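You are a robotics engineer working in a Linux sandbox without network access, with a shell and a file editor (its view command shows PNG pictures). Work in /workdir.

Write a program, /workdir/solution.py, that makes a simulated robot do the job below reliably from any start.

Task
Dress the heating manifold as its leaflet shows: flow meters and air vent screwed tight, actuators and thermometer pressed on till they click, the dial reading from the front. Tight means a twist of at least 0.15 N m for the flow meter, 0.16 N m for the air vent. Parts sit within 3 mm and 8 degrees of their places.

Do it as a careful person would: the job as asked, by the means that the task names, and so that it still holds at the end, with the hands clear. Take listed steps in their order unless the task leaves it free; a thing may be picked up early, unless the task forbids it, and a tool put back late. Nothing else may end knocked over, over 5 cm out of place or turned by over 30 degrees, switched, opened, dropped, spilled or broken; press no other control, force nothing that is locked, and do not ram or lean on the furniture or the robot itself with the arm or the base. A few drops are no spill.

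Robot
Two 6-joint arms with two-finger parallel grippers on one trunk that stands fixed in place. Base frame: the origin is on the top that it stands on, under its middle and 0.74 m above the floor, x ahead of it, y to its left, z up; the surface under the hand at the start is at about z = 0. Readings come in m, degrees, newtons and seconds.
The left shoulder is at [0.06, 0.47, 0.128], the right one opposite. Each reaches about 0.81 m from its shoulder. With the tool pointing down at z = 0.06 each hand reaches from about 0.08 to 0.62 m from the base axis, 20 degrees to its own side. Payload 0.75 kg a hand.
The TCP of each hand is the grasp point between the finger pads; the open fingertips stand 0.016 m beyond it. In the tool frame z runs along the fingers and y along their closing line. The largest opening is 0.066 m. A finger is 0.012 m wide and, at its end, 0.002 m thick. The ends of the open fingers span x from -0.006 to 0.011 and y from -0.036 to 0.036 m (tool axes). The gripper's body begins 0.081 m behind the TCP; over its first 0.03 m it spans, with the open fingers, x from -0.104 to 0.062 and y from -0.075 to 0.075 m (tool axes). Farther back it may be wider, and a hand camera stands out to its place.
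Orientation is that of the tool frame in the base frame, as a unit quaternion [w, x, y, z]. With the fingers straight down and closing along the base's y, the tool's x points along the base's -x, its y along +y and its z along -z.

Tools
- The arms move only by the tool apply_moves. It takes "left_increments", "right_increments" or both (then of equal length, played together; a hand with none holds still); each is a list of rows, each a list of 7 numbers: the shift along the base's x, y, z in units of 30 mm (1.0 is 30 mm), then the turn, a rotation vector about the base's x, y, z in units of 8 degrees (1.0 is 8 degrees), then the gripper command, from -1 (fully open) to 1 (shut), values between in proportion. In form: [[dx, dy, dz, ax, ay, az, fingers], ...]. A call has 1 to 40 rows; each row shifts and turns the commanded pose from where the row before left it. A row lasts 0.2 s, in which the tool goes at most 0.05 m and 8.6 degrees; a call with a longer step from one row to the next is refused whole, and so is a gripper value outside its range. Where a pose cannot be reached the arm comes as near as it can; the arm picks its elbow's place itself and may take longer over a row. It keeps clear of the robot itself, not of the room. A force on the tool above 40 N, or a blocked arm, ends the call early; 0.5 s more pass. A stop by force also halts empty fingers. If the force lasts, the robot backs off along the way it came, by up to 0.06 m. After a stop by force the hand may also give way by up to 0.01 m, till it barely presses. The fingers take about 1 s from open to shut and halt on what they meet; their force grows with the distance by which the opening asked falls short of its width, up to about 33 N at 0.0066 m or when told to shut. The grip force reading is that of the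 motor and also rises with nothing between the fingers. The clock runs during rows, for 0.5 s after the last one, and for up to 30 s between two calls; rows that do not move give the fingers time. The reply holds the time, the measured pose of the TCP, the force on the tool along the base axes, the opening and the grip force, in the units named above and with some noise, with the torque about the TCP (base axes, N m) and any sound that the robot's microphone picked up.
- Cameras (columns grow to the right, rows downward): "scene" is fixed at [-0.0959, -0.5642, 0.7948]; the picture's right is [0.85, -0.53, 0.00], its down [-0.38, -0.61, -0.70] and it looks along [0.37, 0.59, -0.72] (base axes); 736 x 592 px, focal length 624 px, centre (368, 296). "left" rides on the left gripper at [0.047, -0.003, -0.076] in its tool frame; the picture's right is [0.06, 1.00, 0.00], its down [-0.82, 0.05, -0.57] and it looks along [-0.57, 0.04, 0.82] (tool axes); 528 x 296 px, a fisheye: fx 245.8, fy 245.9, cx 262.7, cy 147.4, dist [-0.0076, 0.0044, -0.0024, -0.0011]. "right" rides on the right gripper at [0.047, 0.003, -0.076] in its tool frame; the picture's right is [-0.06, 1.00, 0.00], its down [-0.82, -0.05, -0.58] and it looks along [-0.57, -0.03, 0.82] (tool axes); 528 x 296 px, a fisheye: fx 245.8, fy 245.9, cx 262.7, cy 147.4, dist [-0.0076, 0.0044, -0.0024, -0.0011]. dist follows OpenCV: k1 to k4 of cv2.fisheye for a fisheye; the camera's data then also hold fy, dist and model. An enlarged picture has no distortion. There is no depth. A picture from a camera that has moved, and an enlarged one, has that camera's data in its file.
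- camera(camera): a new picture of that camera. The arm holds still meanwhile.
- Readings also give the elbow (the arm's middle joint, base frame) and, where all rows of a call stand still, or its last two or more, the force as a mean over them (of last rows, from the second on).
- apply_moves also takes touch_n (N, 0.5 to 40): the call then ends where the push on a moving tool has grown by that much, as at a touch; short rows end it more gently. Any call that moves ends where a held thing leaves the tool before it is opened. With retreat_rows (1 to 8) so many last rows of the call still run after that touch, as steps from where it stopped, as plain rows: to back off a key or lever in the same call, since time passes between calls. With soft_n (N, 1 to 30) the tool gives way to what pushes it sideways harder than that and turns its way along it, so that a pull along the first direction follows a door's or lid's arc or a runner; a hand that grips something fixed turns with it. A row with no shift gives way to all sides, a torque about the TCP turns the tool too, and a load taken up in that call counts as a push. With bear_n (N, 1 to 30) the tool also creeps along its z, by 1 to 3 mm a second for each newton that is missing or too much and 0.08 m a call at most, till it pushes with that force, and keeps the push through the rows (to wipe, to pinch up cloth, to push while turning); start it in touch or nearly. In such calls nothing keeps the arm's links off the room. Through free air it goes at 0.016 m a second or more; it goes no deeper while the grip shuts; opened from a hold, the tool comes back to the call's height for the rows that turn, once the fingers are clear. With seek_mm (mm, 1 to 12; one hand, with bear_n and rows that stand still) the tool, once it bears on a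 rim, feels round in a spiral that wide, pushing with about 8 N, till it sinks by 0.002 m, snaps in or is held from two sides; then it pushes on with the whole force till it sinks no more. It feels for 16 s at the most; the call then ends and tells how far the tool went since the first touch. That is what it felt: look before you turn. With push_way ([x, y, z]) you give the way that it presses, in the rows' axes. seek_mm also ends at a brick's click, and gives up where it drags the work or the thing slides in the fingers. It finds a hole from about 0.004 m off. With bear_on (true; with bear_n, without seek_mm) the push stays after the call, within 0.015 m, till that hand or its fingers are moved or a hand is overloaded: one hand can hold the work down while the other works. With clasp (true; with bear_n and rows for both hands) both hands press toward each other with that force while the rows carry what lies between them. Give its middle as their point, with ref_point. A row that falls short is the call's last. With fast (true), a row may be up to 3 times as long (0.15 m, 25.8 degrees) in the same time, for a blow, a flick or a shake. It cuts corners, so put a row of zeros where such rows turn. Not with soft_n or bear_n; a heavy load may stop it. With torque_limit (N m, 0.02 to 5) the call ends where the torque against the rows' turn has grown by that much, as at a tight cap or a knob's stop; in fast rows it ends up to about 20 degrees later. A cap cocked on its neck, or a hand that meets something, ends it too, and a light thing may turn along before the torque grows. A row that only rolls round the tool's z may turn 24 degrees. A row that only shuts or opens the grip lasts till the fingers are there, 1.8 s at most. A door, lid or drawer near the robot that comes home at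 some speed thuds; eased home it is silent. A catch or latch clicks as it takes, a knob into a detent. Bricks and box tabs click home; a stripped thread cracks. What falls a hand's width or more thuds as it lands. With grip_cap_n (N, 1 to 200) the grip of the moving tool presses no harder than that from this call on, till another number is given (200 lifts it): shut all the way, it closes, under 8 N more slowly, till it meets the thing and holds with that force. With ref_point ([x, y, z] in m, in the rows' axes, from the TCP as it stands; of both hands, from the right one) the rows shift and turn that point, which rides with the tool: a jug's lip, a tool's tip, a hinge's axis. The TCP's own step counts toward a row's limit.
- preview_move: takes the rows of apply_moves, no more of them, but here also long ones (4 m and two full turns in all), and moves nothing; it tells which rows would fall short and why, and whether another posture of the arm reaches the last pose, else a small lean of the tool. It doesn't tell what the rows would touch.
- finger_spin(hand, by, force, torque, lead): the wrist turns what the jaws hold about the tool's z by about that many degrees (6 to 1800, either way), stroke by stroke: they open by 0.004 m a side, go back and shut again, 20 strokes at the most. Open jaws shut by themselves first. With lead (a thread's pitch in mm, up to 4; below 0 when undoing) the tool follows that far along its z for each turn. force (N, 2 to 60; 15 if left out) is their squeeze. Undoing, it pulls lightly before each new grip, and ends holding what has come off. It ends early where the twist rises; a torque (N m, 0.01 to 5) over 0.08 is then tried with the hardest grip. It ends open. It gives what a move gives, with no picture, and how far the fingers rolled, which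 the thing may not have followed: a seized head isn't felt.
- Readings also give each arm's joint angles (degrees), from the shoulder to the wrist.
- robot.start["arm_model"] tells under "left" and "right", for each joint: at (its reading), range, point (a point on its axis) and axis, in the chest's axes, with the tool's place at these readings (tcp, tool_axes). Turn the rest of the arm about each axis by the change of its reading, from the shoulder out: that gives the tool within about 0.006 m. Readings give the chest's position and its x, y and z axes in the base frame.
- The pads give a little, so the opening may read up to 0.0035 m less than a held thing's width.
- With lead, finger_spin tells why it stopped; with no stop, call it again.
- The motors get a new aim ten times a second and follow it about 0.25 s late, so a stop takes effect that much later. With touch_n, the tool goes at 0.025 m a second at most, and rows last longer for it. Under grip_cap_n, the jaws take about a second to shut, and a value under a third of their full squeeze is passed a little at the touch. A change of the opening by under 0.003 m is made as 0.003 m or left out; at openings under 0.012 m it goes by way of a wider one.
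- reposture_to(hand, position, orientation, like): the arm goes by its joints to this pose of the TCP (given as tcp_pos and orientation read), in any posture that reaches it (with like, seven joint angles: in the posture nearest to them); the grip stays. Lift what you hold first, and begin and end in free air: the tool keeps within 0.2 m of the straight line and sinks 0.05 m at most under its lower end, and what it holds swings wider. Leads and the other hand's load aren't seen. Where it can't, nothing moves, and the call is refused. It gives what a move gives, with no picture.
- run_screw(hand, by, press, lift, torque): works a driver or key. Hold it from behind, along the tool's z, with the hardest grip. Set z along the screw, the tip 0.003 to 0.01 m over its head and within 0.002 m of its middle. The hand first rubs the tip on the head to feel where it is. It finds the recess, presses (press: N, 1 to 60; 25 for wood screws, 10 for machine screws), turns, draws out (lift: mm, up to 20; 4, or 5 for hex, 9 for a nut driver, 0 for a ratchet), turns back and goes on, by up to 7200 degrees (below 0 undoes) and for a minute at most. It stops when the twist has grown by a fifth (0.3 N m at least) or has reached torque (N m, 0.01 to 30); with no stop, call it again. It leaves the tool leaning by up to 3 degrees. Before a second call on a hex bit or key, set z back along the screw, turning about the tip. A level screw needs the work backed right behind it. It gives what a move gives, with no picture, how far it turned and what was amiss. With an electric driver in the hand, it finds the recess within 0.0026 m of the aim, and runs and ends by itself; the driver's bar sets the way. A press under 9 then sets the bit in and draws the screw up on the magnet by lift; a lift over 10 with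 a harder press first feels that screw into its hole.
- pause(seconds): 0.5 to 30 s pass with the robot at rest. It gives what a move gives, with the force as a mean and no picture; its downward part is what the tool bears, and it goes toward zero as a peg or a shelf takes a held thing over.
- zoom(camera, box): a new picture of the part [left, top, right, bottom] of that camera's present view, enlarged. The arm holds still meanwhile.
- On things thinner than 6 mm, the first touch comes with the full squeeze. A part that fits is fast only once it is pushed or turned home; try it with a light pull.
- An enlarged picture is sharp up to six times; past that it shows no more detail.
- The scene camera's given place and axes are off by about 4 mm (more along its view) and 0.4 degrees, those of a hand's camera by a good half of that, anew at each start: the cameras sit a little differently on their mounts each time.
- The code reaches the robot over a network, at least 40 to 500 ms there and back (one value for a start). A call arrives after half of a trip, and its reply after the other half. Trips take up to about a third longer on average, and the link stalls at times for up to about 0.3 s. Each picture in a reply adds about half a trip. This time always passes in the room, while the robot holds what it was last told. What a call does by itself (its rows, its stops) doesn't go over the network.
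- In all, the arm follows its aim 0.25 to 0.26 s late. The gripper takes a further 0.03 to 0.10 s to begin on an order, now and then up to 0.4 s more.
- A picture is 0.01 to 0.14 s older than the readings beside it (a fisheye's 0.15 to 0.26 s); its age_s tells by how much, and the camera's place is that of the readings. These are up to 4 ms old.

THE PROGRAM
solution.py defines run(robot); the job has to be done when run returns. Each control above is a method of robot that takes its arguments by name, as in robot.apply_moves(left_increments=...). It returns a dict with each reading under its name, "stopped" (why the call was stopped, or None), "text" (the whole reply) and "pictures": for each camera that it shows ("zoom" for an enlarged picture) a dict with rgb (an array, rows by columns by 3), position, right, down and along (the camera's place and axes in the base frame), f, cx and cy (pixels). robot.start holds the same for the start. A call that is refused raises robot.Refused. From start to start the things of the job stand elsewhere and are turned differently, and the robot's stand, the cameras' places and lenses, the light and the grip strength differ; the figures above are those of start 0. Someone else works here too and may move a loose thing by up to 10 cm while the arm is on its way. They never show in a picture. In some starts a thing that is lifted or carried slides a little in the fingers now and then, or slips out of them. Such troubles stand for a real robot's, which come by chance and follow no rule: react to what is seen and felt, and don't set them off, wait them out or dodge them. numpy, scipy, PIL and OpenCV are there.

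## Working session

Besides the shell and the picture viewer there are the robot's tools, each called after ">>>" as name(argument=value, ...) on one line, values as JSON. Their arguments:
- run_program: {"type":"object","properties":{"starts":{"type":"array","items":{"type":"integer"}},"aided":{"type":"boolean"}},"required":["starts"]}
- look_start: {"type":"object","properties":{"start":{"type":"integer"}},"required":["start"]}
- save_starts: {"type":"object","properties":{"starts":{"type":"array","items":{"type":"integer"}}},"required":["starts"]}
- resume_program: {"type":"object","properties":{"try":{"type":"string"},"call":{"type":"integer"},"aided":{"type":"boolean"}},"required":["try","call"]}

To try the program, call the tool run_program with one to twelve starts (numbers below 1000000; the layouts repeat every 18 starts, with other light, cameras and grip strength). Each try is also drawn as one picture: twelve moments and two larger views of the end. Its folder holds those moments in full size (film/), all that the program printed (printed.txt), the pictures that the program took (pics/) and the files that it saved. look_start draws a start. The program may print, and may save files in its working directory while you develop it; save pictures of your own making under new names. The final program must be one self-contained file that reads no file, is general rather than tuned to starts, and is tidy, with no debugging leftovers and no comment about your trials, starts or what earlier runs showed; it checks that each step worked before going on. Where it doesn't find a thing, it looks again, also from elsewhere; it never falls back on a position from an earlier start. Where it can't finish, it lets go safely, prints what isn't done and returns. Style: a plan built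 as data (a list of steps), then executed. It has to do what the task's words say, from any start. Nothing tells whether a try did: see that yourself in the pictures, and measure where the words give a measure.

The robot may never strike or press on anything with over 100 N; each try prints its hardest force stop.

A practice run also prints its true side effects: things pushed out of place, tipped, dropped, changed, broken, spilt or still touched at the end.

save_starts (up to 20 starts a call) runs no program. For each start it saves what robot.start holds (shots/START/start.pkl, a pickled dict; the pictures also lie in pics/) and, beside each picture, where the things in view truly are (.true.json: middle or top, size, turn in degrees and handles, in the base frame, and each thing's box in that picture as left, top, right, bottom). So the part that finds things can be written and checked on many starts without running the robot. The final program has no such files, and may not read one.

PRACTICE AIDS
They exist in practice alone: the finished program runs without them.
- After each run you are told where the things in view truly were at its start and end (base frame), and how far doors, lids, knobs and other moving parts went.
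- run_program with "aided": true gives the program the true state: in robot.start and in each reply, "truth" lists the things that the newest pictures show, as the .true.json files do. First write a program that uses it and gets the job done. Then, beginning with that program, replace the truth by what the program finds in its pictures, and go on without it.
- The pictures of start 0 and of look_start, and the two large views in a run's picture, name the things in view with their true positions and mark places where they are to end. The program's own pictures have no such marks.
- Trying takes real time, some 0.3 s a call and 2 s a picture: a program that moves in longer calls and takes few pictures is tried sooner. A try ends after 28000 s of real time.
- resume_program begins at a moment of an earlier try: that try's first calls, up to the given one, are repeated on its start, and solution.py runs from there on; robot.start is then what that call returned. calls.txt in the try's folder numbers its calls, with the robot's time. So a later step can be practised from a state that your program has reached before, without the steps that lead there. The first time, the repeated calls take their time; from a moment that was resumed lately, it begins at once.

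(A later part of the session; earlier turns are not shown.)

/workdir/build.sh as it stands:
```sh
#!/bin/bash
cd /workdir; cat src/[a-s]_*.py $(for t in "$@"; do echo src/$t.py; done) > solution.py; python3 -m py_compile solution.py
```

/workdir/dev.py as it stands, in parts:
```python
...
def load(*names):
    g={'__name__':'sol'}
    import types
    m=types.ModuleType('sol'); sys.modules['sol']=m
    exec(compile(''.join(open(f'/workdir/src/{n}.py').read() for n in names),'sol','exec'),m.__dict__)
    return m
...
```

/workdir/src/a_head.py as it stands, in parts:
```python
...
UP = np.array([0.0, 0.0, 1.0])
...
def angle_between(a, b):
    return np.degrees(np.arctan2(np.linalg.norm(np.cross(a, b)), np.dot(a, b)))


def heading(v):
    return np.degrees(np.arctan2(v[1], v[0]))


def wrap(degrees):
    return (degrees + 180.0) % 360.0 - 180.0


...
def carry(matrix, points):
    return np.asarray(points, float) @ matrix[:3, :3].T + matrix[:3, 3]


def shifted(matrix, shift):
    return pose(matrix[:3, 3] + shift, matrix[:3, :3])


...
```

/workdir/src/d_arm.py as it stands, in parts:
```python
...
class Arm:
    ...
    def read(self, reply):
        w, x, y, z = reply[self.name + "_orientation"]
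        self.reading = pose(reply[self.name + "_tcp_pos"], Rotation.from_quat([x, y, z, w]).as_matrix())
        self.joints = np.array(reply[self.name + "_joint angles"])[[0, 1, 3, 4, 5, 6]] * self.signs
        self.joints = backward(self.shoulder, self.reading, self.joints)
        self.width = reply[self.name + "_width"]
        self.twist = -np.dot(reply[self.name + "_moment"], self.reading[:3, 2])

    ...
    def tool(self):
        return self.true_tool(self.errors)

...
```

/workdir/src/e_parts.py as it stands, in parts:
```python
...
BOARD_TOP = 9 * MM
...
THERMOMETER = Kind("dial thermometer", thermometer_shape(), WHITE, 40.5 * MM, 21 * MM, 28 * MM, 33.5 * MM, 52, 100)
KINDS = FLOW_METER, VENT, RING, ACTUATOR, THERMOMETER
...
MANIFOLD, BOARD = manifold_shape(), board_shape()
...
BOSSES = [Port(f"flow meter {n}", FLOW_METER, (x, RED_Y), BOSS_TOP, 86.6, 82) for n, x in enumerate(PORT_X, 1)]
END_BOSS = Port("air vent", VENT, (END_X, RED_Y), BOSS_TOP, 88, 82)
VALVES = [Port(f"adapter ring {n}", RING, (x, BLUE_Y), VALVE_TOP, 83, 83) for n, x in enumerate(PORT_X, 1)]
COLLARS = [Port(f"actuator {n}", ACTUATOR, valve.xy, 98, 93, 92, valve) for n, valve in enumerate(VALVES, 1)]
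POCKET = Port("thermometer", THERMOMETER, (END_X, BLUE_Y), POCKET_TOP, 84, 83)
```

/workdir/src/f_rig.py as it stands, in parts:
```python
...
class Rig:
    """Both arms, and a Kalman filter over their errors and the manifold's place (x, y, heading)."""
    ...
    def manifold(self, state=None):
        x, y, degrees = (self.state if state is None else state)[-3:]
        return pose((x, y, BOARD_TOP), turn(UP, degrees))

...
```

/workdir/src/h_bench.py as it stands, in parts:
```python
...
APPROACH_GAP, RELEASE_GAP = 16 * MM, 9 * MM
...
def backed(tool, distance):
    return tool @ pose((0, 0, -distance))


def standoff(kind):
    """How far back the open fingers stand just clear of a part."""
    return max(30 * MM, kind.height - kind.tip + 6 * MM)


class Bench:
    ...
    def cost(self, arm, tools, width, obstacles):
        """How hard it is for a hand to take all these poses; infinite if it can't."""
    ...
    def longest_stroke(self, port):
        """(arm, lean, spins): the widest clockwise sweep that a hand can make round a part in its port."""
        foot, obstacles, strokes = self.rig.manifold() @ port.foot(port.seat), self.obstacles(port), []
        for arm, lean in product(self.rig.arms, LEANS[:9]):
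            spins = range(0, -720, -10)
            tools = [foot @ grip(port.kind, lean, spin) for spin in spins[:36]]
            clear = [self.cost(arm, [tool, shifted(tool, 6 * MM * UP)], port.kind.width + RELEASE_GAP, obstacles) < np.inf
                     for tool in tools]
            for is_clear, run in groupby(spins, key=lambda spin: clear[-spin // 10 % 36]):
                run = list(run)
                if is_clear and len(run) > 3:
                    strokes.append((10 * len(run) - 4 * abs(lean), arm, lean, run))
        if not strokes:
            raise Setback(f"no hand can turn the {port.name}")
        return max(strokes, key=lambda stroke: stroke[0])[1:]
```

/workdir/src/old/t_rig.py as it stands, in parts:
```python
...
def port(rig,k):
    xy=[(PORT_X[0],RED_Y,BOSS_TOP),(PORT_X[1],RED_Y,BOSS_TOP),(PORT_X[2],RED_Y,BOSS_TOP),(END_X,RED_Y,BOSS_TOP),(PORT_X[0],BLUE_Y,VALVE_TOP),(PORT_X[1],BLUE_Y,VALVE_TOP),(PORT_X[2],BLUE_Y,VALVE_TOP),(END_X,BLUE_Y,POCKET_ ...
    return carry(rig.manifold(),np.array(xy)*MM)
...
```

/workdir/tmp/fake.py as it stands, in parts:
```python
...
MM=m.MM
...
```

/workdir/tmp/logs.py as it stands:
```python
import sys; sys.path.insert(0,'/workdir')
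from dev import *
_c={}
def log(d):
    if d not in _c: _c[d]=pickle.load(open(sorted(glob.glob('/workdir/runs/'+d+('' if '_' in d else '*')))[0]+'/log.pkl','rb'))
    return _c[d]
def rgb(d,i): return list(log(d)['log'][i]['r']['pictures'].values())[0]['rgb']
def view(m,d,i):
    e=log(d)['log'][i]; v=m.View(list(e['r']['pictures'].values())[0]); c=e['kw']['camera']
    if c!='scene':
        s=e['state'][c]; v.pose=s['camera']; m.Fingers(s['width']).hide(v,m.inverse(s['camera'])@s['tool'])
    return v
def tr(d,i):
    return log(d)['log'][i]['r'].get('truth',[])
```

```bash
cd /workdir; cat src/c_fit.py; cat src/old/t_rig.py
```

```text
# ---------------------------------------------------------------- pictures and edge fitting

BRASS, RED, BLUE, STEEL, DARK, GREY, WHITE, ANY = range(8)


class View:
    """A picture, its camera, and one map for each colour cue."""

    def __init__(self, picture):
        self.rgb = np.asarray(picture["rgb"])
        self.height, self.width = self.rgb.shape[:2]
        self.f, self.centre = float(picture["f"]), np.array([picture["cx"], picture["cy"]]) - 0.5
        self.fisheye = picture.get("model") == "fisheye"
        self.dist = np.asarray(picture.get("dist", np.zeros(4)), float)
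        axes = np.column_stack([picture["right"], picture["down"], picture["along"]])
        self.pose = pose(picture["position"], Rotation.from_matrix(axes).as_matrix())
        self.hidden = np.zeros((self.height, self.width), bool)
        self.colour = cv2.GaussianBlur(self.rgb.astype(np.float32), (0, 0), 0.7)
        r, g, b = cv2.split(self.colour)
        light = np.log(0.3 * r + 0.55 * g + 0.15 * b + 20)
        cool = (b - 0.5 * (r + g)) / (b + 0.5 * (r + g) + 20)
        self.cues = np.stack([
            (g - b) / (g + b + 20) / 0.35, (r - g) / (r + g + 20) / 0.35, (b - r) / (b + r + 20) / 0.35,
            cool / 0.15, -light / 0.6, cool / 0.15 - light / 0.9, np.log(b + 20) / 0.45, light / 0.45])

    def bend(self, theta):
        return theta * (1 + sum(k * theta ** (2 * i + 2) for i, k in enumerate(self.dist)))

    def pixel(self, points):
        """Pixels of points given in the camera's frame."""
        points = np.asarray(points, float)
        flat, depth = points[..., :2], points[..., 2:]
        if not self.fisheye:
            return self.centre + self.f * flat / np.maximum(depth, 1e-4)
        theta = np.minimum(np.arctan2(np.linalg.norm(flat, axis=-1, keepdims=True), depth), 1.45)
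        return self.centre + self.f * self.bend(theta) * unit(flat)

    def ray(self, pixels):
        """Unit rays in the camera's frame."""
        flat = (np.asarray(pixels, float) - self.centre) / self.f
        if not self.fisheye:
            return unit(np.concatenate([flat, np.ones_like(flat[..., :1])], -1))
        bent = theta = np.linalg.norm(flat, axis=-1, keepdims=True)
        for _ in range(5):
            theta = theta + bent - self.bend(np.minimum(theta, 1.45))
        return np.concatenate([np.sin(theta) * unit(flat), np.cos(theta)], -1)

    def shows(self, pixels, margin=3):
        u, v = np.moveaxis(np.rint(pixels).astype(int), -1, 0)
        inside = (u >= margin) & (u < self.width - margin) & (v >= margin) & (v < self.height - margin)
        return inside & ~self.hidden[np.clip(v, 0, self.height - 1), np.clip(u, 0, self.width - 1)]

    def read(self, cues, pixels):
        """Each row of pixels, read from the map of that row's cue."""
        spots = np.clip(pixels, 0, [self.width - 1, self.height - 1]).astype(np.float32)
        spots[..., 1] += (cues * self.height)[:, None]
        return cv2.remap(self.cues.reshape(-1, self.width), spots, None, cv2.INTER_LINEAR)


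@dataclass
class Outline:
    """Points on a shape's visible edges, with the edges' directions, outward normals and colour cues."""
    points: np.ndarray
    along: np.ndarray
    out: np.ndarray
    cues: np.ndarray

    def only(self, keep):
        return Outline(self.points[keep], self.along[keep], self.out[keep], self.cues[keep])

    def in_picture(self, view, placed):
        """Pixels and outward normals in a view, with the shape placed in the camera's frame."""
        spot = view.pixel(carry(placed, self.points))
        along = unit(view.pixel(carry(placed, self.points + 1e-4 * self.along)) - spot)
        normal = along[:, ::-1] * [1, -1]
        out = view.pixel(carry(placed, self.points + 1e-4 * self.out)) - spot
        return spot, normal * np.where(np.sum(normal * out, 1) < 0, -1, 1)[:, None]


class Shape:
    """A thing made of cylinders and boxes (given in mm), which knows its edges as seen from anywhere."""

    def __init__(self, spacing=2.0, bore=0.0):
        self.spacing, self.bore, self.rods, self.rims, self.solids = spacing, bore * MM, [], [], []

    def rod(self, start, end, radius, cue, sparse=1.0, corner=(0, 0, 0)):
        """The two flanks of a round bar; as a box's edge it only outlines on the side of its corner."""
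        count = max(2, round(np.linalg.norm(np.subtract(end, start)) / (self.spacing * sparse)))
        steps = (np.arange(count)[:, None] + 0.5) / count
        points = np.asarray(start) + steps * np.subtract(end, start)
        self.rods += [[*p * MM, *unit(np.subtract(end, start)), radius * MM, cue, *corner] for p in points]

    def rim(self, xy, z, radius, cue, side=0, inward=False):
        """A level circle; side +1 or -1 keeps the part that outlines a top or a bottom, 0 all of it."""
        count = max(10, round(2 * np.pi * radius / self.spacing))
        for a in np.arange(count) * 2 * np.pi / count:
            c, s = np.cos(a), np.sin(a)
            self.rims.append([(xy[0] + radius * c) * MM, (xy[1] + radius * s) * MM, z * MM, c, s,
                              cue, side, -1 if inward else 1])

    def cylinder(self, xy, z0, z1, radius, cue=None):
        self.solids.append(np.array([*xy, (z0 + z1) / 2, radius, 0, (z1 - z0) / 2]) * MM)
        if cue is not None:
            self.rod((*xy, z0), (*xy, z1), radius, cue)

    def drum(self, z0, z1, radius, cue):
        """A cylinder on the z axis with its whole outline."""
        self.cylinder((0, 0), z0, z1, radius, cue)
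        self.rim((0, 0), z0, radius, cue, -1)
        self.rim((0, 0), z1, radius, cue, 1)

    def box(self, middle, size, cue=None, rounding=0.0, sparse=1.0):
        middle, half = np.asarray(middle, float), np.asarray(size, float) / 2
        self.solids.append(np.array([*middle, *(half - 0.3 * rounding)]) * MM)
        for axis in range(3) if cue is not None else ():
            for a, b in ((1, 1), (1, -1), (-1, 1), (-1, -1)):
                start, end = (np.roll([way, a, b], axis) * (half - rounding) for way in (-1, 1))
                if half[axis] - rounding > 2:
                    self.rod(middle + start, middle + end, rounding, cue, sparse, np.roll([0, a, b], axis))

    def hides(self, eye, points):
        """Whether a solid lies between the eye and each point."""
        solids = np.array(self.solids)[:, None]
        start, half = eye - solids[..., :3], np.maximum(solids[..., 3:] - 0.2 * MM, 0)
        ray = np.where(np.abs(points - eye) < 1e-9, 1e-9, points - eye)[None]
        a, b = (-half - start) / ray, (half - start) / ray
        enter, leave = np.minimum(a, b), np.maximum(a, b)
        flat = np.sum(ray[..., :2] ** 2, -1)
        closest = -np.sum(start[..., :2] * ray[..., :2], -1) / flat
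        chord = closest ** 2 - (np.sum(start[..., :2] ** 2, -1) - half[..., 0] ** 2) / flat
        chord = np.sign(chord) * np.sqrt(np.abs(chord))
        is_round = solids[..., 4] == 0
        first = np.maximum(np.where(is_round, closest - chord, enter[..., :2].max(-1)), enter[..., 2])
        last = np.minimum(np.where(is_round, closest + chord, leave[..., :2].min(-1)), leave[..., 2])
        hit = (first < last) & (first < 1) & (last > 0)
        if self.bore:
            ends = (np.linalg.norm(eye[:2] + np.clip(at, 0, 1)[..., None] * ray[..., :2], axis=-1) for at in (first, last))
            hit &= np.maximum(*ends) > self.bore + 0.2 * MM
        return hit.any(0)

    def within(self, points, margin):
        """Which points lie within a margin of the box round all the solids."""
        solids = np.array(self.solids)
        half = np.where(solids[:, 3:] == 0, solids[:, 3:4], solids[:, 3:]) + margin
        return ((points > (solids[:, :3] - half).min(0)) & (points < (solids[:, :3] + half).max(0))).all(1)

    def distance(self, points):
        """How far each point lies outside the solids."""
        solids = np.array(self.solids)[:, None]
        offset = np.abs(points - solids[..., :3])
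        is_round = solids[..., 4] == 0
        gaps = np.stack([np.where(is_round, np.hypot(offset[..., 0], offset[..., 1]), offset[..., 0]) - solids[..., 3],
                         np.where(is_round, -1.0, offset[..., 1] - solids[..., 4]), offset[..., 2] - solids[..., 5]])
        return (np.linalg.norm(np.maximum(gaps, 0), axis=0) + np.minimum(gaps.max(0), 0)).min(0)

    def edges(self, eye):
        """All candidate edge points, and which of them show from the eye."""
        rods, rims = np.array(self.rods).reshape(-1, 11), np.array(self.rims).reshape(-1, 8)
        along, radius = rods[:, 3:6], rods[:, 6:7]
        sight = eye - rods[:, :3]
        sight = sight - along * np.sum(sight * along, 1, keepdims=True)
        share = np.minimum(radius / np.linalg.norm(sight, axis=1, keepdims=True), 1)
        outs = [share * unit(sight) + way * np.sqrt(1 - share ** 2) * np.cross(along, unit(sight))
                for way in (1, -1)]
        radial = np.column_stack([rims[:, 3:5], np.zeros(len(rims))])
        sight = unit(eye - rims[:, :3])
        facing = np.sum(sight * radial, 1) > 0
        outlines = (rims[:, 6] == 0) | (facing != (rims[:, 6] * sight[:, 2] > 0))
        outline = Outline(
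            np.vstack([rods[:, :3] + radius * outs[0], rods[:, :3] + radius * outs[1], rims[:, :3]]),
            np.vstack([along, along, np.cross(UP, radial)]), np.vstack([*outs, radial * rims[:, 7:]]),
            np.concatenate([rods[:, 7], rods[:, 7], rims[:, 5]]).astype(int))
        beside = np.vstack([*outs, np.zeros_like(radial)]) * 0.6 * MM
        shown = np.concatenate([(out * rods[:, 8:] >= 0).all(1) for out in outs] + [outlines])
        return outline, shown & ~self.hides(eye, outline.points + beside)

    def outline(self, view, placed, blockers=()):
        """The edges that a view shows; blockers are (shape, pose) pairs in the camera's frame."""
        outline, shown = self.edges(inverse(placed)[:3, 3])
        points = carry(placed, outline.points)
        shown &= (points[:, 2] > 0.01) & view.shows(view.pixel(points))
        for shape, where in blockers:
            shown &= ~shape.hides(inverse(where)[:3, 3], carry(inverse(where), points))
        return outline.only(shown)


def edge_strength(view, cues, spots, normals, offsets, width=1.0):
    """How well each point, moved along its normal by each offset, lies on an edge of its cue (0 to 1)."""
    line = spots[:, None] + offsets[None, :, None] * normals[:, None]
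    across, along = width * normals[:, None], normals[:, None, ::-1] * [1, -1]
    step = sum(view.read(cues, line - across + k * along) - view.read(cues, line + across + k * along)
               for k in (-1.5, 0, 1.5)) / 3
    step = np.where((cues == ANY)[:, None], np.abs(step), np.maximum(step, 0))
    return step / (step + 0.4)


def centre_on_edges(view, spots, normals):
    """Move points to where the colour itself changes fastest; the cues put an edge toward its darker side."""
    offsets = np.arange(-2.5, 2.6, 0.5)
    line = (spots[:, None] + offsets[None, :, None] * normals[:, None]).astype(np.float32)
    colours = cv2.remap(view.colour, line, None, cv2.INTER_LINEAR, borderMode=cv2.BORDER_REPLICATE)
    change = np.sum((colours[:, 2:] - colours[:, :-2]) ** 2, -1)
    weights = change ** 2 * np.exp(-0.5 * (offsets[1:-1] / 1.5) ** 2) + 1e-6
    return spots + normals * (weights @ offsets[1:-1] / weights.sum(1))[:, None]


def match_edges(view, outline, placed, reach):
    """For each outline point the nearest good edge: its pixel, normal and weight."""
    spots, normals = outline.in_picture(view, placed)
    pitch = max(0.5, reach / 8)
    offsets = np.arange(-np.ceil(2.2 * reach / pitch) - 1, np.ceil(2.2 * reach / pitch) + 1.5) * pitch
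    strength = edge_strength(view, outline.cues, spots, normals, offsets, max(1.0, pitch))
    before, here, after = strength[:, :-2], strength[:, 1:-1], strength[:, 2:]
    merit = np.where((here >= before) & (here > after), here, 0) * np.exp(-0.5 * (offsets[1:-1] / reach) ** 2)
    best = (np.arange(len(spots)), merit.argmax(1))
    curve = np.minimum(before[best] - 2 * here[best] + after[best], -1e-6)
    offset = offsets[1:-1][best[1]] + pitch * np.clip(0.5 * (before[best] - after[best]) / curve, -0.5, 0.5)
    found = spots + offset[:, None] * normals
    if reach <= 2:
        found = centre_on_edges(view, found, normals)
    return found, normals, np.where((merit[best] > 0) & view.shows(found), here[best] ** 2, 0)


@dataclass
class Fit:
    """A shape's pose in a camera's frame, the share of its edges that were found, and their number."""
    placed: np.ndarray
    support: float = 0.0
    count: int = 0
    information: np.ndarray = field(default_factory=lambda: np.zeros((6, 6)))


def nudge(placed, step):
    return placed @ pose(step[:3], Rotation.from_rotvec(step[3:]).as_matrix())


def difference(placed, other):
    """The step that nudges placed onto other."""
    relative = inverse(placed) @ other
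    return np.concatenate([relative[:3, 3], Rotation.from_matrix(relative[:3, :3]).as_rotvec()])


def fit_shape(view, shape, placed, prior, reaches=(6, 4, 3, 2, 1.5, 1.2), blockers=()):
    """Move a shape onto the picture's edges. prior(pose) gives residuals, in standard deviations."""
    basis = np.eye(6) * 1e-5
    for reach in reaches:
        outline = shape.outline(view, placed, blockers)
        if len(outline.cues) < 12:
            return Fit(placed)
        found, normals, weights = match_edges(view, outline, placed, reach)

        def residuals(at):
            return np.concatenate([np.sum((view.pixel(carry(at, outline.points)) - found) * normals, 1), prior(at)])

        base = residuals(placed)
        slopes = np.column_stack([(residuals(nudge(placed, d)) - base) / 1e-5 for d in basis])
        step, count = np.zeros(6), len(weights)
        for _ in range(5):
            miss = (base + slopes @ step)[:count]
            trust = np.ones(len(base))
            trust[:count] = weights / (1 + (miss / (0.5 * reach)) ** 2) / max(1.0, 0.5 * reach) ** 2
            information = slopes.T @ (trust[:, None] * slopes)
            step = -np.linalg.solve(information + np.eye(6), slopes.T @ (trust * base))
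        placed = nudge(placed, step)
    near = np.abs((base + slopes @ step)[:count]) < max(1.2, reach)
    return Fit(placed, float(np.mean(near & (weights > 0.04))), count, information)


def best_shifts(view, outline, placed, span, pitch, keep=1):
    """Slide an outline over the picture; gives (score, pixel shift) for the best few places."""
    spots, normals = outline.in_picture(view, placed)
    grid = np.arange(-np.ceil(span / pitch), np.ceil(span / pitch) + 1) * pitch
    shifts = np.stack(np.meshgrid(grid, grid), -1).reshape(-1, 2)
    moved, across = spots[:, None] + shifts[None], max(1.0, pitch) * normals[:, None]
    step = view.read(outline.cues, moved - across) - view.read(outline.cues, moved + across)
    step = np.where((outline.cues == ANY)[:, None], 0.5 * np.abs(step), np.maximum(step, 0))
    shown = view.shows(moved)
    scores = (np.sum(shown * step / (step + 0.4), 0) / (0.7 * shown.sum(0) + 0.3 * len(spots))).astype(np.float32)
    square = scores.reshape(len(grid), -1)
    peaks = np.flatnonzero(square >= cv2.dilate(square, np.ones((5, 5), np.uint8)))
    return [(scores[i], shifts[i]) for i in peaks[np.argsort(-scores[peaks])][:keep]]


def best_starts(view, shape, guesses, span, blockers, pitch):
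    """(guess, start) pairs, best first: each guessed pose swung by up to span pixels to where it matches well."""
    starts = []
    for guess in guesses:
        outline = shape.outline(view, guess, blockers)
        if len(outline.cues) < 12:
            continue
        outline = outline.only(np.unique(np.linspace(0, len(outline.cues) - 1, 240).astype(int)))
        middle = np.median(view.pixel(carry(guess, outline.points)), 0)
        for score, shift in best_shifts(view, outline, guess, span, pitch, keep=2):
            swing = turn_between(view.ray(middle), view.ray(middle + shift))
            starts.append((score, guess, turned(guess, swing, np.zeros(3))))
    return [start[1:] for start in sorted(starts, key=lambda start: -start[0])]


def search_shape(view, shape, guesses, span, prior, blockers=(), pitch=3.0, tries=3):
    """The best fit of a shape within span pixels of any of the guessed poses."""
    starts = best_starts(view, shape, guesses, span, blockers, pitch)[:tries]
    fits = [fit_shape(view, shape, placed, prior, blockers=blockers) for _, placed in starts]
    return max(fits, key=lambda fit: fit.support * fit.count ** 0.25, default=Fit(guesses[0]))


import pickle
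np.set_printoptions(suppress=True, precision=1, linewidth=200)
class TRig(Rig):
    def __init__(self, robot, src=None, call=None):
        self.log=[]; self.tag=None; self.last=robot.start; self.first=robot.start
        if src:
            self.first=pickle.load(open('/workdir/runs/'+src+'/log.pkl','rb'))['start']
        class R: start=self.first
        super().__init__(R); self.robot=robot
        if src:
            self.restore(src); self.call('pause',seconds=0.5)
            L=pickle.load(open('/workdir/runs/'+src+'/log.pkl','rb'))['log']
            for a in self.arms:
                a.command=L[call]['state'][a.name]['command']
                for e in L[:call]:
                    if a.name+'_increments' in e['kw']: a.fingers=e['kw'][a.name+'_increments'][-1][6]
    def call(self,name,**kw):
        r=super().call(name,**kw); self.last=r
        self.log.append(dict(call=name,kw=kw,r=r,state={a.name:dict(joints=a.joints,tool=a.tool,camera=a.camera,width=a.width,tau=a.torques(),command=a.command) for a in self.arms},manifold=self.manifold(),tag=self.tag))
        return r
    def save(self): pickle.dump(dict(log=self.log,start=self.first,state=self.state,cov=self.covariance,mounts=[a.mount for a in self.arms]),open('log.pkl','wb'))
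    def restore(self,d):
        L=pickle.load(open('/workdir/runs/'+d+'/log.pkl','rb')); self.state[:]=L['state']; self.covariance=L['cov']
        for a,m in zip(self.arms,L['mounts']): a.mount=m
def tilted(arm,point,tilt=0,roll=0):
    h=heading(np.asarray(point)-arm.shoulder)
    return pose(point,turn(UP,h+roll)@turn(AXIS_Y,-tilt)@DOWN)
def truth(r,name): return [t for t in r['truth'] if t['name']==name]
def extra(r): return " | ".join(l for l in r["text"].split("\n") if not l.startswith(("left_","right_","time_s","chest","left joints","right joints")) and "cx and cy" not in l)[:500]
def home(a): a.move(tilted(a,a.shoulder*[1,1,0]+[0.26,0,0.25]))
MAN=manifold_shape()
def calibrate(rig,arms):
    M=truth(rig.robot.start,'heating manifold')[0]; C=np.array([*M['centre'][:2],0.09])
    rig.state[-3:]=[*M['centre'][:2],M['yaw']]; rig.covariance[-3:,-3:]=np.diag([.0004,.0004,.3])**2
    for a in rig.arms: a.restate(); home(a)
    for a in arms:
        d=unit((C-a.shoulder)*[1,1,0]); f=rig.learn_mount(a); s=[f.support]
        for back,z,tilt,roll,side in [(0.25,0.25,25,0,0),(0.08,0.19,0,50,-0.07),(0.03,0.2,15,0,0)]:
            p=C-back*d+side*np.cross(UP,d); p[2]=z
            a.move(tilted(a,p,tilt,roll)); s.append(rig.learn_manifold(a,rig.look(a),MAN).support)
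        print(a.name,np.array(s)*100,a.errors[:6],a.errors[6:12]*1000); home(a)
def pick(rig,a,p,width,yaw,up=0.08):
    G=pose(p,turn(UP,yaw)@DOWN)
    a.move(shifted(G,[0,0,0.1])); a.open_to(min(0.066,width+0.022)); a.settle(shifted(G,[0,0,0.1])); rig.look(a)
    a.move(shifted(G,[0,0,0.03])); a.settle(shifted(G,[0,0,0.03])); rig.look(a)
    a.move(G,step=0.01); rig.look(a); a.open_to(0); print('held',a.width,end=' '); 
    a.move(shifted(a.tool,[0,0,up]),step=0.015); rig.look(a); return G
def show(rig,a,b,tilt=0):
    s=np.sign(a.shoulder[1])
    a.move(shifted(a.tool,[0,0,0.24-a.tool[2,3]]))
    H=pose([0.33,0.06*s,0.24],turn(UP,-60*s)@DOWN); a.move(H)
    V=pose([0.33,-0.05*s,0.235],turn(UP,90*s)@turn(AXIS_Y,-60)@DOWN); b.move(shifted(V,[0,-0.1*s,0.03]),V)
    for T in (H,pose([0.33,0.06*s,0.24],turn(UP,-90*s)@turn(AXIS_Y,-55)@DOWN)):
        a.move(T); v=rig.look(b,None); c=v.pixel(carry(inverse(v.pose),carry(a.tool,[0,0,0.008]))); rig.look(b,[c[0]-55,c[1]-55,c[0]+55,c[1]+55])
    b.move(shifted(V,[0,-0.1*s,0.03])); home(b); a.move(H)
def putback(rig,a,G):
    a.move(shifted(G,[0,0,0.18]),shifted(G,[0,0,0.025])); a.settle(shifted(G,[0,0,0.025])); a.move(G,step=0.008); a.open_to(a.width+0.016); a.move(shifted(G,[0,0,0.12])); a.open_to(0.066); home(a)
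def port(rig,k):
    xy=[(PORT_X[0],RED_Y,BOSS_TOP),(PORT_X[1],RED_Y,BOSS_TOP),(PORT_X[2],RED_Y,BOSS_TOP),(END_X,RED_Y,BOSS_TOP),(PORT_X[0],BLUE_Y,VALVE_TOP),(PORT_X[1],BLUE_Y,VALVE_TOP),(PORT_X[2],BLUE_Y,VALVE_TOP),(END_X,BLUE_Y,POCKET_TOP)][k]
    return carry(rig.manifold(),np.array(xy)*MM)
def near(rig,name,p):
    ts=truth(rig.last,name)
    if not ts: return None
    t=min(ts,key=lambda t:np.linalg.norm(np.array(t['centre'])-p))
    return (np.round(np.array(t['centre'])*1000).tolist(),t['yaw'],t['tilt'],t['foot_top_z'])
def st(rig,a,name,msg=''):
    T=a.tool; print(msg,T[:3,3]*1000,'tilt %.1f'%angle_between(T[:3,2],-UP),'F',a.force,'w %.1f'%(a.width*1000),near(rig,name,T[:3,3]),rig.last['stopped'],extra(rig.last))
def roll_rows(a,deg,each=20):
    n=int(np.ceil(abs(deg)/each)); z=a.command[:3,2]
    return [[0,0,0,*(z*deg/n/8),a.fingers]]*n
```

```bash
cd /workdir; df -h . | tail -1; du -sh runs; ls runs | tail -12; ls runs/025_start0 | head; ls runs/025_start0/pics | head -12; head -8 runs/025_start0/calls.txt; python3 -c "
from PIL import Image; import glob
print({Image.open(f).size for f in glob.glob('runs/025_start0/pics/*.png')})"
```

```text
/dev/vda        252G  2.4G   79G   3% /
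850M	runs
023_start8
024_start12
025_start0
025_start1
025_start13
025_start14
025_start16
025_start17
025_start3
025_start4
025_start7
025_start9
calls.txt
film
film.png
log.pkl
pics
printed.txt
solution.py
000_left.json
000_left.png
000_right.json
000_right.png
000_scene.json
000_scene.png
006_scene.json
006_scene.png
011_zoom.json
011_zoom.png
014_zoom.json
014_zoom.png
1 0.8 s reposture_to
2 4.6 s apply_moves
3 5.4 s reposture_to
4 9.5 s apply_moves
5 9.6 s camera
6 10.4 s reposture_to
7 11.6 s apply_moves
8 12.4 s reposture_to
{(736, 592), (528, 528), (528, 296)}
```

```bash
cd /workdir; python3 - <<'E'
import re
p='src/h_bench.py'; s=open(p).read()
old=s[s.index("            clear = [self.cost(arm, [tool, shifted(tool, 6 * MM * UP)]"):s.index("            for is_clear, run in groupby")]
new="""            clear = [self.cost(arm, [tool, shifted(tool, 6 * MM * UP), backed(tool, standoff(port.kind))],
                               port.kind.width + RELEASE_GAP, obstacles) < np.inf for tool in tools]
"""
s=s.replace(old,new); open(p,'w').write(s)
E
cd tmp; time OMP_NUM_THREADS=1 python3 fake.py
```

```text
0: 17s flo3:r16 (l0 310) flo2:r16 (l0 310) flo1:r16 (l0 310) airt:r24 (l16 90) ada3:l16 ada2:l8 ada1:l16 act3:l16 act2:l8 act1:l48>up act1:l0 ther:r0
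1: 18s flo1:r16 (l0 310) flo2:r8 (r0 310) flo3:r0 (r0 310) airt:r0 (r0 310) ada3:l16 ada2:l0 ada1:l0 act3:l16 act2:l8 act1:l48>up act1:l0 ther:r0
2: 17s flo3:r24 (l0 310) flo2:r24 (l0 310) flo1:r16 (l0 310) airt:r32 (l8 130) ada3:l8 ada2:l8 ada1:l0 act3:l8 act2:l8 act1:l48>up act1:l0 ther:r16
3: 17s flo3:r24 (l0 310) flo2:r24 (l0 310) flo1:r16 (l0 310) airt:r40 (l0 310) ada3:l8 ada2:l0 ada1:l32 act3:l48>up act3:l16 act2:l48>up act2:l8 act1:l48>up act1:l0 ther:r16
4: 19s flo1:r16 (l0 310) flo2:r8 (r8 110) flo3:r0 (r0 310) airt:r0 (r0 310) ada3:l8 ada2:l0 ada1:l0 act3:l16 act2:l48>up act2:l0 act1:l90>lay act1:l48>up act1:l0 ther:r0
5: 18s flo1:r0 (r0 310) flo2:r0 (r0 310) flo3:r0 (r0 310) airt:r0 (r0 310) ada3:l32 ada2:l16 ada1:l8 act3:l32 act2:l24 act1:l40>up act1:l8 ther:r0
6: 17s flo3:r8 (r8 140) flo2:r0 (l0 310) flo1:r0 (l0 310) airt:r16 (l16 100) ada3:l24 ada2:l24 ada1:l24 act3:l32 act2:l24 act1:l48>up act1:l24 ther:r0
7: 18s flo1:r16 (l8 130) flo2:r8 (r8 140) flo3:r0 (r0 310) airt:r0 (r0 310) ada3:l16 ada2:l0 ada1:l8 act3:l16 act2:l0 act1:l48>up act1:l0 ther:r0
8: 18s flo1:r16 (l0 310) flo2:r8 (r8 130) flo3:r0 (r0 310) airt:r0 (r0 310) ada3:l8 ada2:l0 ada1:l0 act3:l16 act2:l0 act1:l0 ther:r0
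9: 22s flo1:r0 (r0 310) flo2:r0 (r0 310) flo3:r0 (r0 310) airt:r0 (r0 310) ada1:l8 ada2:l0 ada3:l8 act1:l8 act2:l8 act3:l48>up act3:l48>up act3:l48>up act3:l48>up act3:l0 ther:r0
     set in the actuator 3: the left hand has no clear way to [0.39 0.31 0.05]
10: 20s flo1:r0 (r0 310) flo2:r0 (r0 310) flo3:r0 (r0 310) airt:r0 (r0 310) ada3:r0 ada2:l24 ada1:l8 act3:l40 act2:l40>up act2:l24 act1:l90>lay act1:l48>up act1:l8 ther:r0
11: 19s flo1:r8 (r8 120) flo2:r0 (r0 310) flo3:r0 (l0 310) airt:r0 (r0 310) ada1:l0 ada2:l0 ada3:l0 act1:l0 act2:l0 act3:l0 ther:r8
12: 18s flo1:r24 (l0 310) flo2:r8 (r16 130) flo3:r0 (r0 310) airt:r0 (r0 310) ada3:l16 ada2:l8 ada1:l16 act3:l16 act2:l0 act1:l48>up act1:l0 ther:r0
13: 20s flo1:r0 (r0 310) flo2:r0 (r0 310) flo3:r0 (r0 310) airt:r0 (r0 310) ada1:l8 ada2:l0 ada3:l24 act1:l48>up act1:l8 act2:l48>up act2:l0 act3:l48>up act3:l0 ther:r0
14: 19s flo1:r16 (l0 310) flo2:r8 (r8 150) flo3:r0 (r0 310) airt:r0 (r0 310) ada3:l8 ada2:l0 ada1:l0 act3:l16 act2:l0 act1:l48>up act1:l0 ther:r0
15: 18s flo1:r16 (l0 310) flo2:r8 (r8 150) flo3:r0 (r0 310) airt:r0 (r0 310) ada3:l8 ada2:l0 ada1:l16 act3:l16 act2:l0 act1:l48>up act1:l0 ther:r0
16: 20s flo3:r8 (l8 150) flo2:r8 (l0 310) flo1:r0 (l0 310) airt:r24 (l16 120) ada3:l24 ada2:r8 ada1:l16 act3:l24 act2:l48>up act2:l24 act1:l48>up act1:l16 ther:r8
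17: 21s flo1:r24 (l0 310) flo2:r8 (r16 130) flo3:r0 (r0 310) airt:r0 (r0 310) ada3:l16 ada2:l0 ada1:l24 act3:l48>up act3:l16 act2:l90>lay act2:l48>up act2:l0 act1:l48>up act1:l0 ther:r0
     set in the actuator 2: the left hand has no clear way to [0.39 0.34 0.17]
real	2m49.483s
user	5m30.947s
sys	0m0.238s
```

```bash
cd /workdir; cat > src/t_log.py <<'E'


# ================================================================ debugging harness (not part of the final file)
import pickle, io, traceback, time, functools, os
np.set_printoptions(suppress=True, precision=1, linewidth=200)
RESUME = None        # (run folder, call number)
STOP_AFTER = None    # name of the last step to run
SKIP = ()            # words in the names of steps to leave out
class G: log = []; snaps = {}; depth = 0; n = 0; out = None; truth = []; rig = None; t = 0; pic = None; lastpic = 0
def note(*a):
    print(f"{G.n:4d} {G.t:6.0f} " + "  " * G.depth + " ".join(str(x) for x in a), file=G.out, flush=True)
def extra(r):
    return " | ".join(l for l in r["text"].split("\n") if l and not l.startswith(("left_", "right_", "time_s", "chest", "left joints", "right joints", "truth")) and "cx and cy" not in l)[:300]
_call = Rig.call
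def call(self, control, **kw):
    try:
        r = _call(self, control, **kw)
    except Setback as e:
        note("REFUSED", e); raise
    G.n += 1; G.t = r.get("time_s", G.t); G.rig = self
    keep = {k: v for k, v in r.items() if k != "pictures"}
    keep["pictures"] = {k: {a: b for a, b in p.items() if a != "rgb"} for k, p in (r.get("pictures") or {}).items()}
    if keep["pictures"]: G.truth = r.get("truth", []); G.lastpic = G.n
    G.log.append(dict(n=G.n, call=control, kw=kw, r=keep, manifold=self.manifold(), state={
        a.name: dict(joints=a.joints, tool=a.tool, camera=a.camera, width=a.width, twist=a.twist, command=a.command) for a in self.arms}))
    if r.get("stopped") or "heard" in r["text"] or "out of reach" in r["text"]: note("!!", control, r.get("stopped"), extra(r))
    return r
Rig.call = call
def tru(kind, P):
    c = carry(P, UP * kind.height / 2); ts = [t for t in G.truth if t["name"] == kind.name]
    if not ts: return ""
    t = min(ts, key=lambda t: np.linalg.norm(np.array(t["centre"]) - c))
    return f"err {(c - t['centre']) * 1000} truetilt {t['tilt']:.0f}" + (f" dyaw {wrap(heading(P[:3, 0]) - t['yaw']):.1f}" if kind is THERMOMETER else "")
def brief(x):
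    if isinstance(x, Part): return f"<{x.kind.name} {x.middle * 1000} tilt {x.tilt:.0f} sup {x.support:.2f} ev {x.evidence:.0f} {tru(x.kind, x.pose)}>"
    if isinstance(x, (Port, Kind, Arm)): return x.name
    if isinstance(x, np.ndarray) and x.shape == (4, 4): return f"{x[:3, 3] * 1000}/{angle_between(x[:3, 2], UP):.0f}"
    if isinstance(x, (list, tuple)): return "(" + ", ".join(brief(y) for y in x[:6]) + ")"
    if isinstance(x, float): return f"{x:.3f}"
    if isinstance(x, (View, dict)): return "-"
    return str(x)[:40]
def traced(cls, name, args=True, after=None, entry=True):
    f = getattr(cls, name)
    @functools.wraps(f)
    def g(self, *a, **k):
        if entry: note(name, brief(a) if args else "")
        G.depth += entry
        try: r = f(self, *a, **k)
        except Setback as e:
            if not getattr(e, "told", 0): note("SETBACK in", name, e); e.told = 1
            raise
        finally: G.depth -= entry
        if after: note(" " * entry + name + " ->", after(self, a, r))
        return r
    setattr(cls, name, g)
def man_err(M):
    ts = [t for t in G.truth if t["name"] == "heating manifold"]
    return "" if not ts or M is None else f"err {(M[:3, 3] - [*ts[0]['centre'][:2], BOARD_TOP]) * 1000} {wrap(heading(M[:3, 0]) - ts[0]['yaw']):.1f}"
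def force(a): return np.array([e for e in G.log if "left_tcp_pos" in e["r"]][-1]["r"][a.name + "_wrist_force"])
for name in ("find_manifold", "calibrate", "survey", "take", "put", "aim", "recover", "push_home", "park"): traced(Fitter, name, args=name in ("calibrate", "take"))
traced(Fitter, "observe", entry=False, after=lambda s, a, r: "\n" .join([""] + [" " * 22 + brief(p) for p in r]))
traced(Fitter, "plan_move", entry=False, after=lambda s, a, r: r and f"{r[0].name} lean {angle_between(r[1][:3, 2], -UP):.0f} to {brief(r[3])}")
traced(Fitter, "shut_on", entry=False, after=lambda s, a, r: f"{s.arm.width * 1000:.1f} {brief(s.arm.tool)}")
traced(Fitter, "see_load", entry=False, after=lambda s, a, r: f"held {s.load.held[:3, 3] * 1000} axis {s.load.held[:3, 2] * 57.3}")
traced(Fitter, "see_mounted", entry=False, after=lambda s, a, r: f"{a[0].name} z {s.bench.mounted[a[0]][2, 3] * 1000 - a[0].seat:.1f} above seat, spin {heading(s.bench.mounted[a[0]][:3, 0]):.1f}")
traced(Fitter, "lower", entry=False, after=lambda s, a, r: f"{r} off {(s.arm.tool[:3, 3] - a[0][:3, 3]) * 1000} F {force(s.arm)}")
traced(Fitter, "stroke", entry=False, after=lambda s, a, r: f"{r} twist {s.arm.twist:.2f} off {(s.arm.tool[:3, 3] - min(a[0], key=s.arm.miss)[:3, 3]) * 1000} F {force(s.arm)}")
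traced(Fitter, "go", entry=False)
traced(Bench, "longest_stroke", entry=False, after=lambda s, a, r: f"{r[0].name} lean {r[1]} {r[2][0] - r[2][-1]}")
traced(Rig, "learn", entry=False, after=lambda s, a, r: f"sup {r.support:.2f} n {r.count} " + (man_err(s.manifold()) if a[1] is MANIFOLD else ""))
_fit_part = fit_part
G.quiet = False
def fit_part(view, kind, guesses, *a, **k):
    r = _fit_part(view, kind, guesses, *a, **k)
    if not G.quiet:
        note("fit", brief(r), "moved", (r.middle - carry(guesses[0], UP * kind.middle)) * 1000)
        G.log[-1].setdefault("fits", []).append(dict(kind=kind.name, pose=r.pose, guesses=guesses, args=(a[0], a[2], *a[3:]), eye=view.pose,
            blockers=[(next((k.name for k in KINDS if k.shape is s), "manifold"), w) for s, w in a[1]]))
    return r
_detect = detect
def detect(view, blockers):
    G.quiet = True
    try: r = _detect(view, blockers)
    finally: G.quiet = False
    G.log[-1].setdefault("fits", []).extend(dict(kind=p.kind.name, pose=p.pose, eye=view.pose, blockers=[]) for p in r)
    return r
def named():
    d = {k.name + "#k": k for k in KINDS}; d.update({p.name + "#p": p for p in (*BOSSES, END_BOSS, *VALVES, *COLLARS, POCKET)})
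    d.update({k: v for k, v in globals().items() if isinstance(v, type) and v.__module__ == __name__}); return d
def freeze(x, robot):
    ids = {id(v): k for k, v in named().items()}; ids[id(robot)] = "robot"
    class P(pickle.Pickler):
        def persistent_id(self, o): return ids.get(id(o))
    b = io.BytesIO(); P(b).dump(x); return b.getvalue()
def thaw(data, robot):
    d = named(); d["robot"] = robot
    class U(pickle.Unpickler):
        def persistent_load(self, k): return d[k]
    f = U(io.BytesIO(data)).load()
    for a in f.rig.arms: a.errors = f.rig.state[f.rig.slots[a]]
    return f
class Enough(Exception): pass
_attempt = attempt
def attempt(fitter, step):
    if any(w in step.name for w in SKIP) or step.name in G.done: return True
    G.snaps[G.n] = (list(G.done), freeze(fitter, fitter.rig.robot))
    note("=====", step.name); G.depth = 1; t, c = time.time(), time.process_time()
    r = _attempt(fitter, step); G.depth = 0; G.done.append(step.name)
    note(f"===== {'done' if r else 'FAILED'} real {time.time() - t:.0f} s cpu {time.process_time() - c:.0f} s")
    pickle.dump(dict(log=G.log, snaps=G.snaps), open("log.pkl", "wb"))
    if step.name == STOP_AFTER: raise Enough
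    return r
_run = run
def run(robot):
    global Fitter
    G.out = open("trace.txt", "w"); G.log = []; G.snaps = {}; G.done = []; G.n = 0; t0 = time.time(); keep = Fitter
    if RESUME:
        G.n = RESUME[1]; G.done, data = pickle.load(open(f"/workdir/runs/{RESUME[0]}/log.pkl", "rb"))["snaps"][G.n]
        f = thaw(data, robot); Fitter = lambda robot: f
        _a = globals()["attempt"]
        def once(fitter, step): globals()["Fitter"] = keep; return _a(fitter, step)
        globals()["attempt"] = once
    try: _run(robot)
    except Enough: pass
    except Exception: note(traceback.format_exc()); print(traceback.format_exc()[-600:])
    finally: pickle.dump(dict(log=G.log, snaps=G.snaps), open("log.pkl", "wb"))
    print(f"calls {G.n} sim {G.t:.0f} s real {time.time() - t0:.0f} s")
E
./build.sh t_log
```

```text
(no output)
```

>>> run_program(starts=[11], aided=true)

```text
start 11: the program ran to its end; ended at 3098 s after 1363 calls; force stops 0; side effects: none; picture: runs/026_start11/film.png
truly, at the start (base frame, m): heating manifold middle [0.318, 0.028, 0.061], turned -176.0 degrees; adapter ring middle [0.219, 0.367, 0.017], turned -27.0 degrees; adapter ring middle [0.223, 0.254, 0.017], turned -130.0 degrees; adapter ring middle [0.288, 0.251, 0.017], turned 33.0 degrees; actuator middle [0.384, 0.332, 0.036], turned -92.0 degrees; actuator middle [0.382, 0.257, 0.036], turned -92.0 degrees; actuator middle [0.38, 0.182, 0.036], turned -92.0 degrees; flow meter middle [0.379, -0.248, 0.049], turned -92.0 degrees; flow meter middle [0.377, -0.308, 0.049], turned -92.0 degrees; flow meter middle [0.375, -0.368, 0.049], turned -92.0 degrees; air vent middle [0.268, -0.255, 0.046], turned -92.0 degrees; dial thermometer middle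 [0.266, -0.345, 0.03], turned -92.0 degrees; manifold kit board middle [0.335, -0.022, 0.017], turned -92.0 degrees; manifold leaflet middle [0.643, -0.092, 0.133], turned -84.0 degrees
truly, at the end (base frame, m): heating manifold middle [0.318, 0.027, 0.061], turned -176.0 degrees; adapter ring middle [0.38, 0.077, 0.1], turned -38.0 degrees; adapter ring middle [0.26, 0.068, 0.1], turned -96.0 degrees; adapter ring middle [0.32, 0.072, 0.1], turned 67.0 degrees; actuator middle [0.26, 0.068, 0.128], turned -88.0 degrees; actuator middle [0.32, 0.073, 0.128], turned -73.0 degrees; actuator middle [0.38, 0.077, 0.128], turned -103.0 degrees; flow meter middle [0.267, -0.026, 0.126], turned -128.0 degrees; flow meter middle [0.327, -0.022, 0.126], turned -57.0 degrees; flow meter middle [0.387, -0.018, 0.126], turned -130.0 degrees; air vent middle [0.278, 0.01, 0.032], turned -88.0 degrees; dial thermometer middle [0.265, -0.346, 0.03], turned -93.0 degrees; wax tin middle [0.23, 0.635, 0.01], turned -90.0 degrees; yellow carton middle [0.265, 0.715, 0.009], turned -84.0 degrees; brown mailer right lid wing middle [0.276, 0.796, 0.002], turned to 0.0 degrees (shut 90.0, open 0.0)
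truly, parts that move: brown mailer right lid wing turns from 90 (shut) to 0 (open) degrees: 0 at the start, 0 to 0 on the way, 0 at the end; brown mailer right inner wall turns from 90 (shut) to 0 (open) degrees: 0 at the start, 0 to 0 on the way, 0 at the end; brown mailer right wall top turns from 90 (shut) to 0 (open) degrees: 0 at the start, 0 to 0 on the way, 0 at the end; brown mailer right back ear turns from 90 (shut) to 0 (open) degrees: 0 at the start, 0 to 0 on the way, 0 at the end
screw tight the flow meter 1: the fingers shut to 14 mm, which is not on the flow meter
set in the flow meter 2: the flow meter doesn't go in
set in the flow meter 3: the flow meter doesn't go in
set in the air vent: the air vent doesn't show between the fingers
set in the air vent: the air vent doesn't show between the fingers
set in the air vent: the air vent isn't where it was
set in the air vent: the air vent isn't in its place
set in the air vent: there is no air vent that a hand can take
screw tight the air vent: there is no air vent that a hand can take
screw tight the air vent: there is no air vent that a hand can take
screw tight the air vent: there is no air vent that a hand can take
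screw tight the air vent: there is no air vent that a hand can take
screw tight the air vent: there is no air vent that a hand can take
set in the thermometer: the dial thermometer doesn't show between the fingers
set in the thermometer: the dial thermometer doesn't show between the fingers
set in the thermometer: the dial thermometer doesn't go in
set in the thermometer: the dial thermometer doesn't show between the fingers
set in the thermometer: the dial thermometer doesn't show between the fingers
press home the thermometer: the dial thermometer doesn't show between the fingers
press home the thermometer: the dial thermometer doesn't show between the fingers
press home the thermometer: the dial thermometer doesn't show between the fingers
press home the thermometer: the dial thermometer doesn't go in
press home the thermometer: the dial thermometer doesn't show between the fingers
Not done: set in the air vent; screw tight the air vent; set in the thermometer; press home the thermometer
calls 1363 sim 3098 s real 4879 s
```

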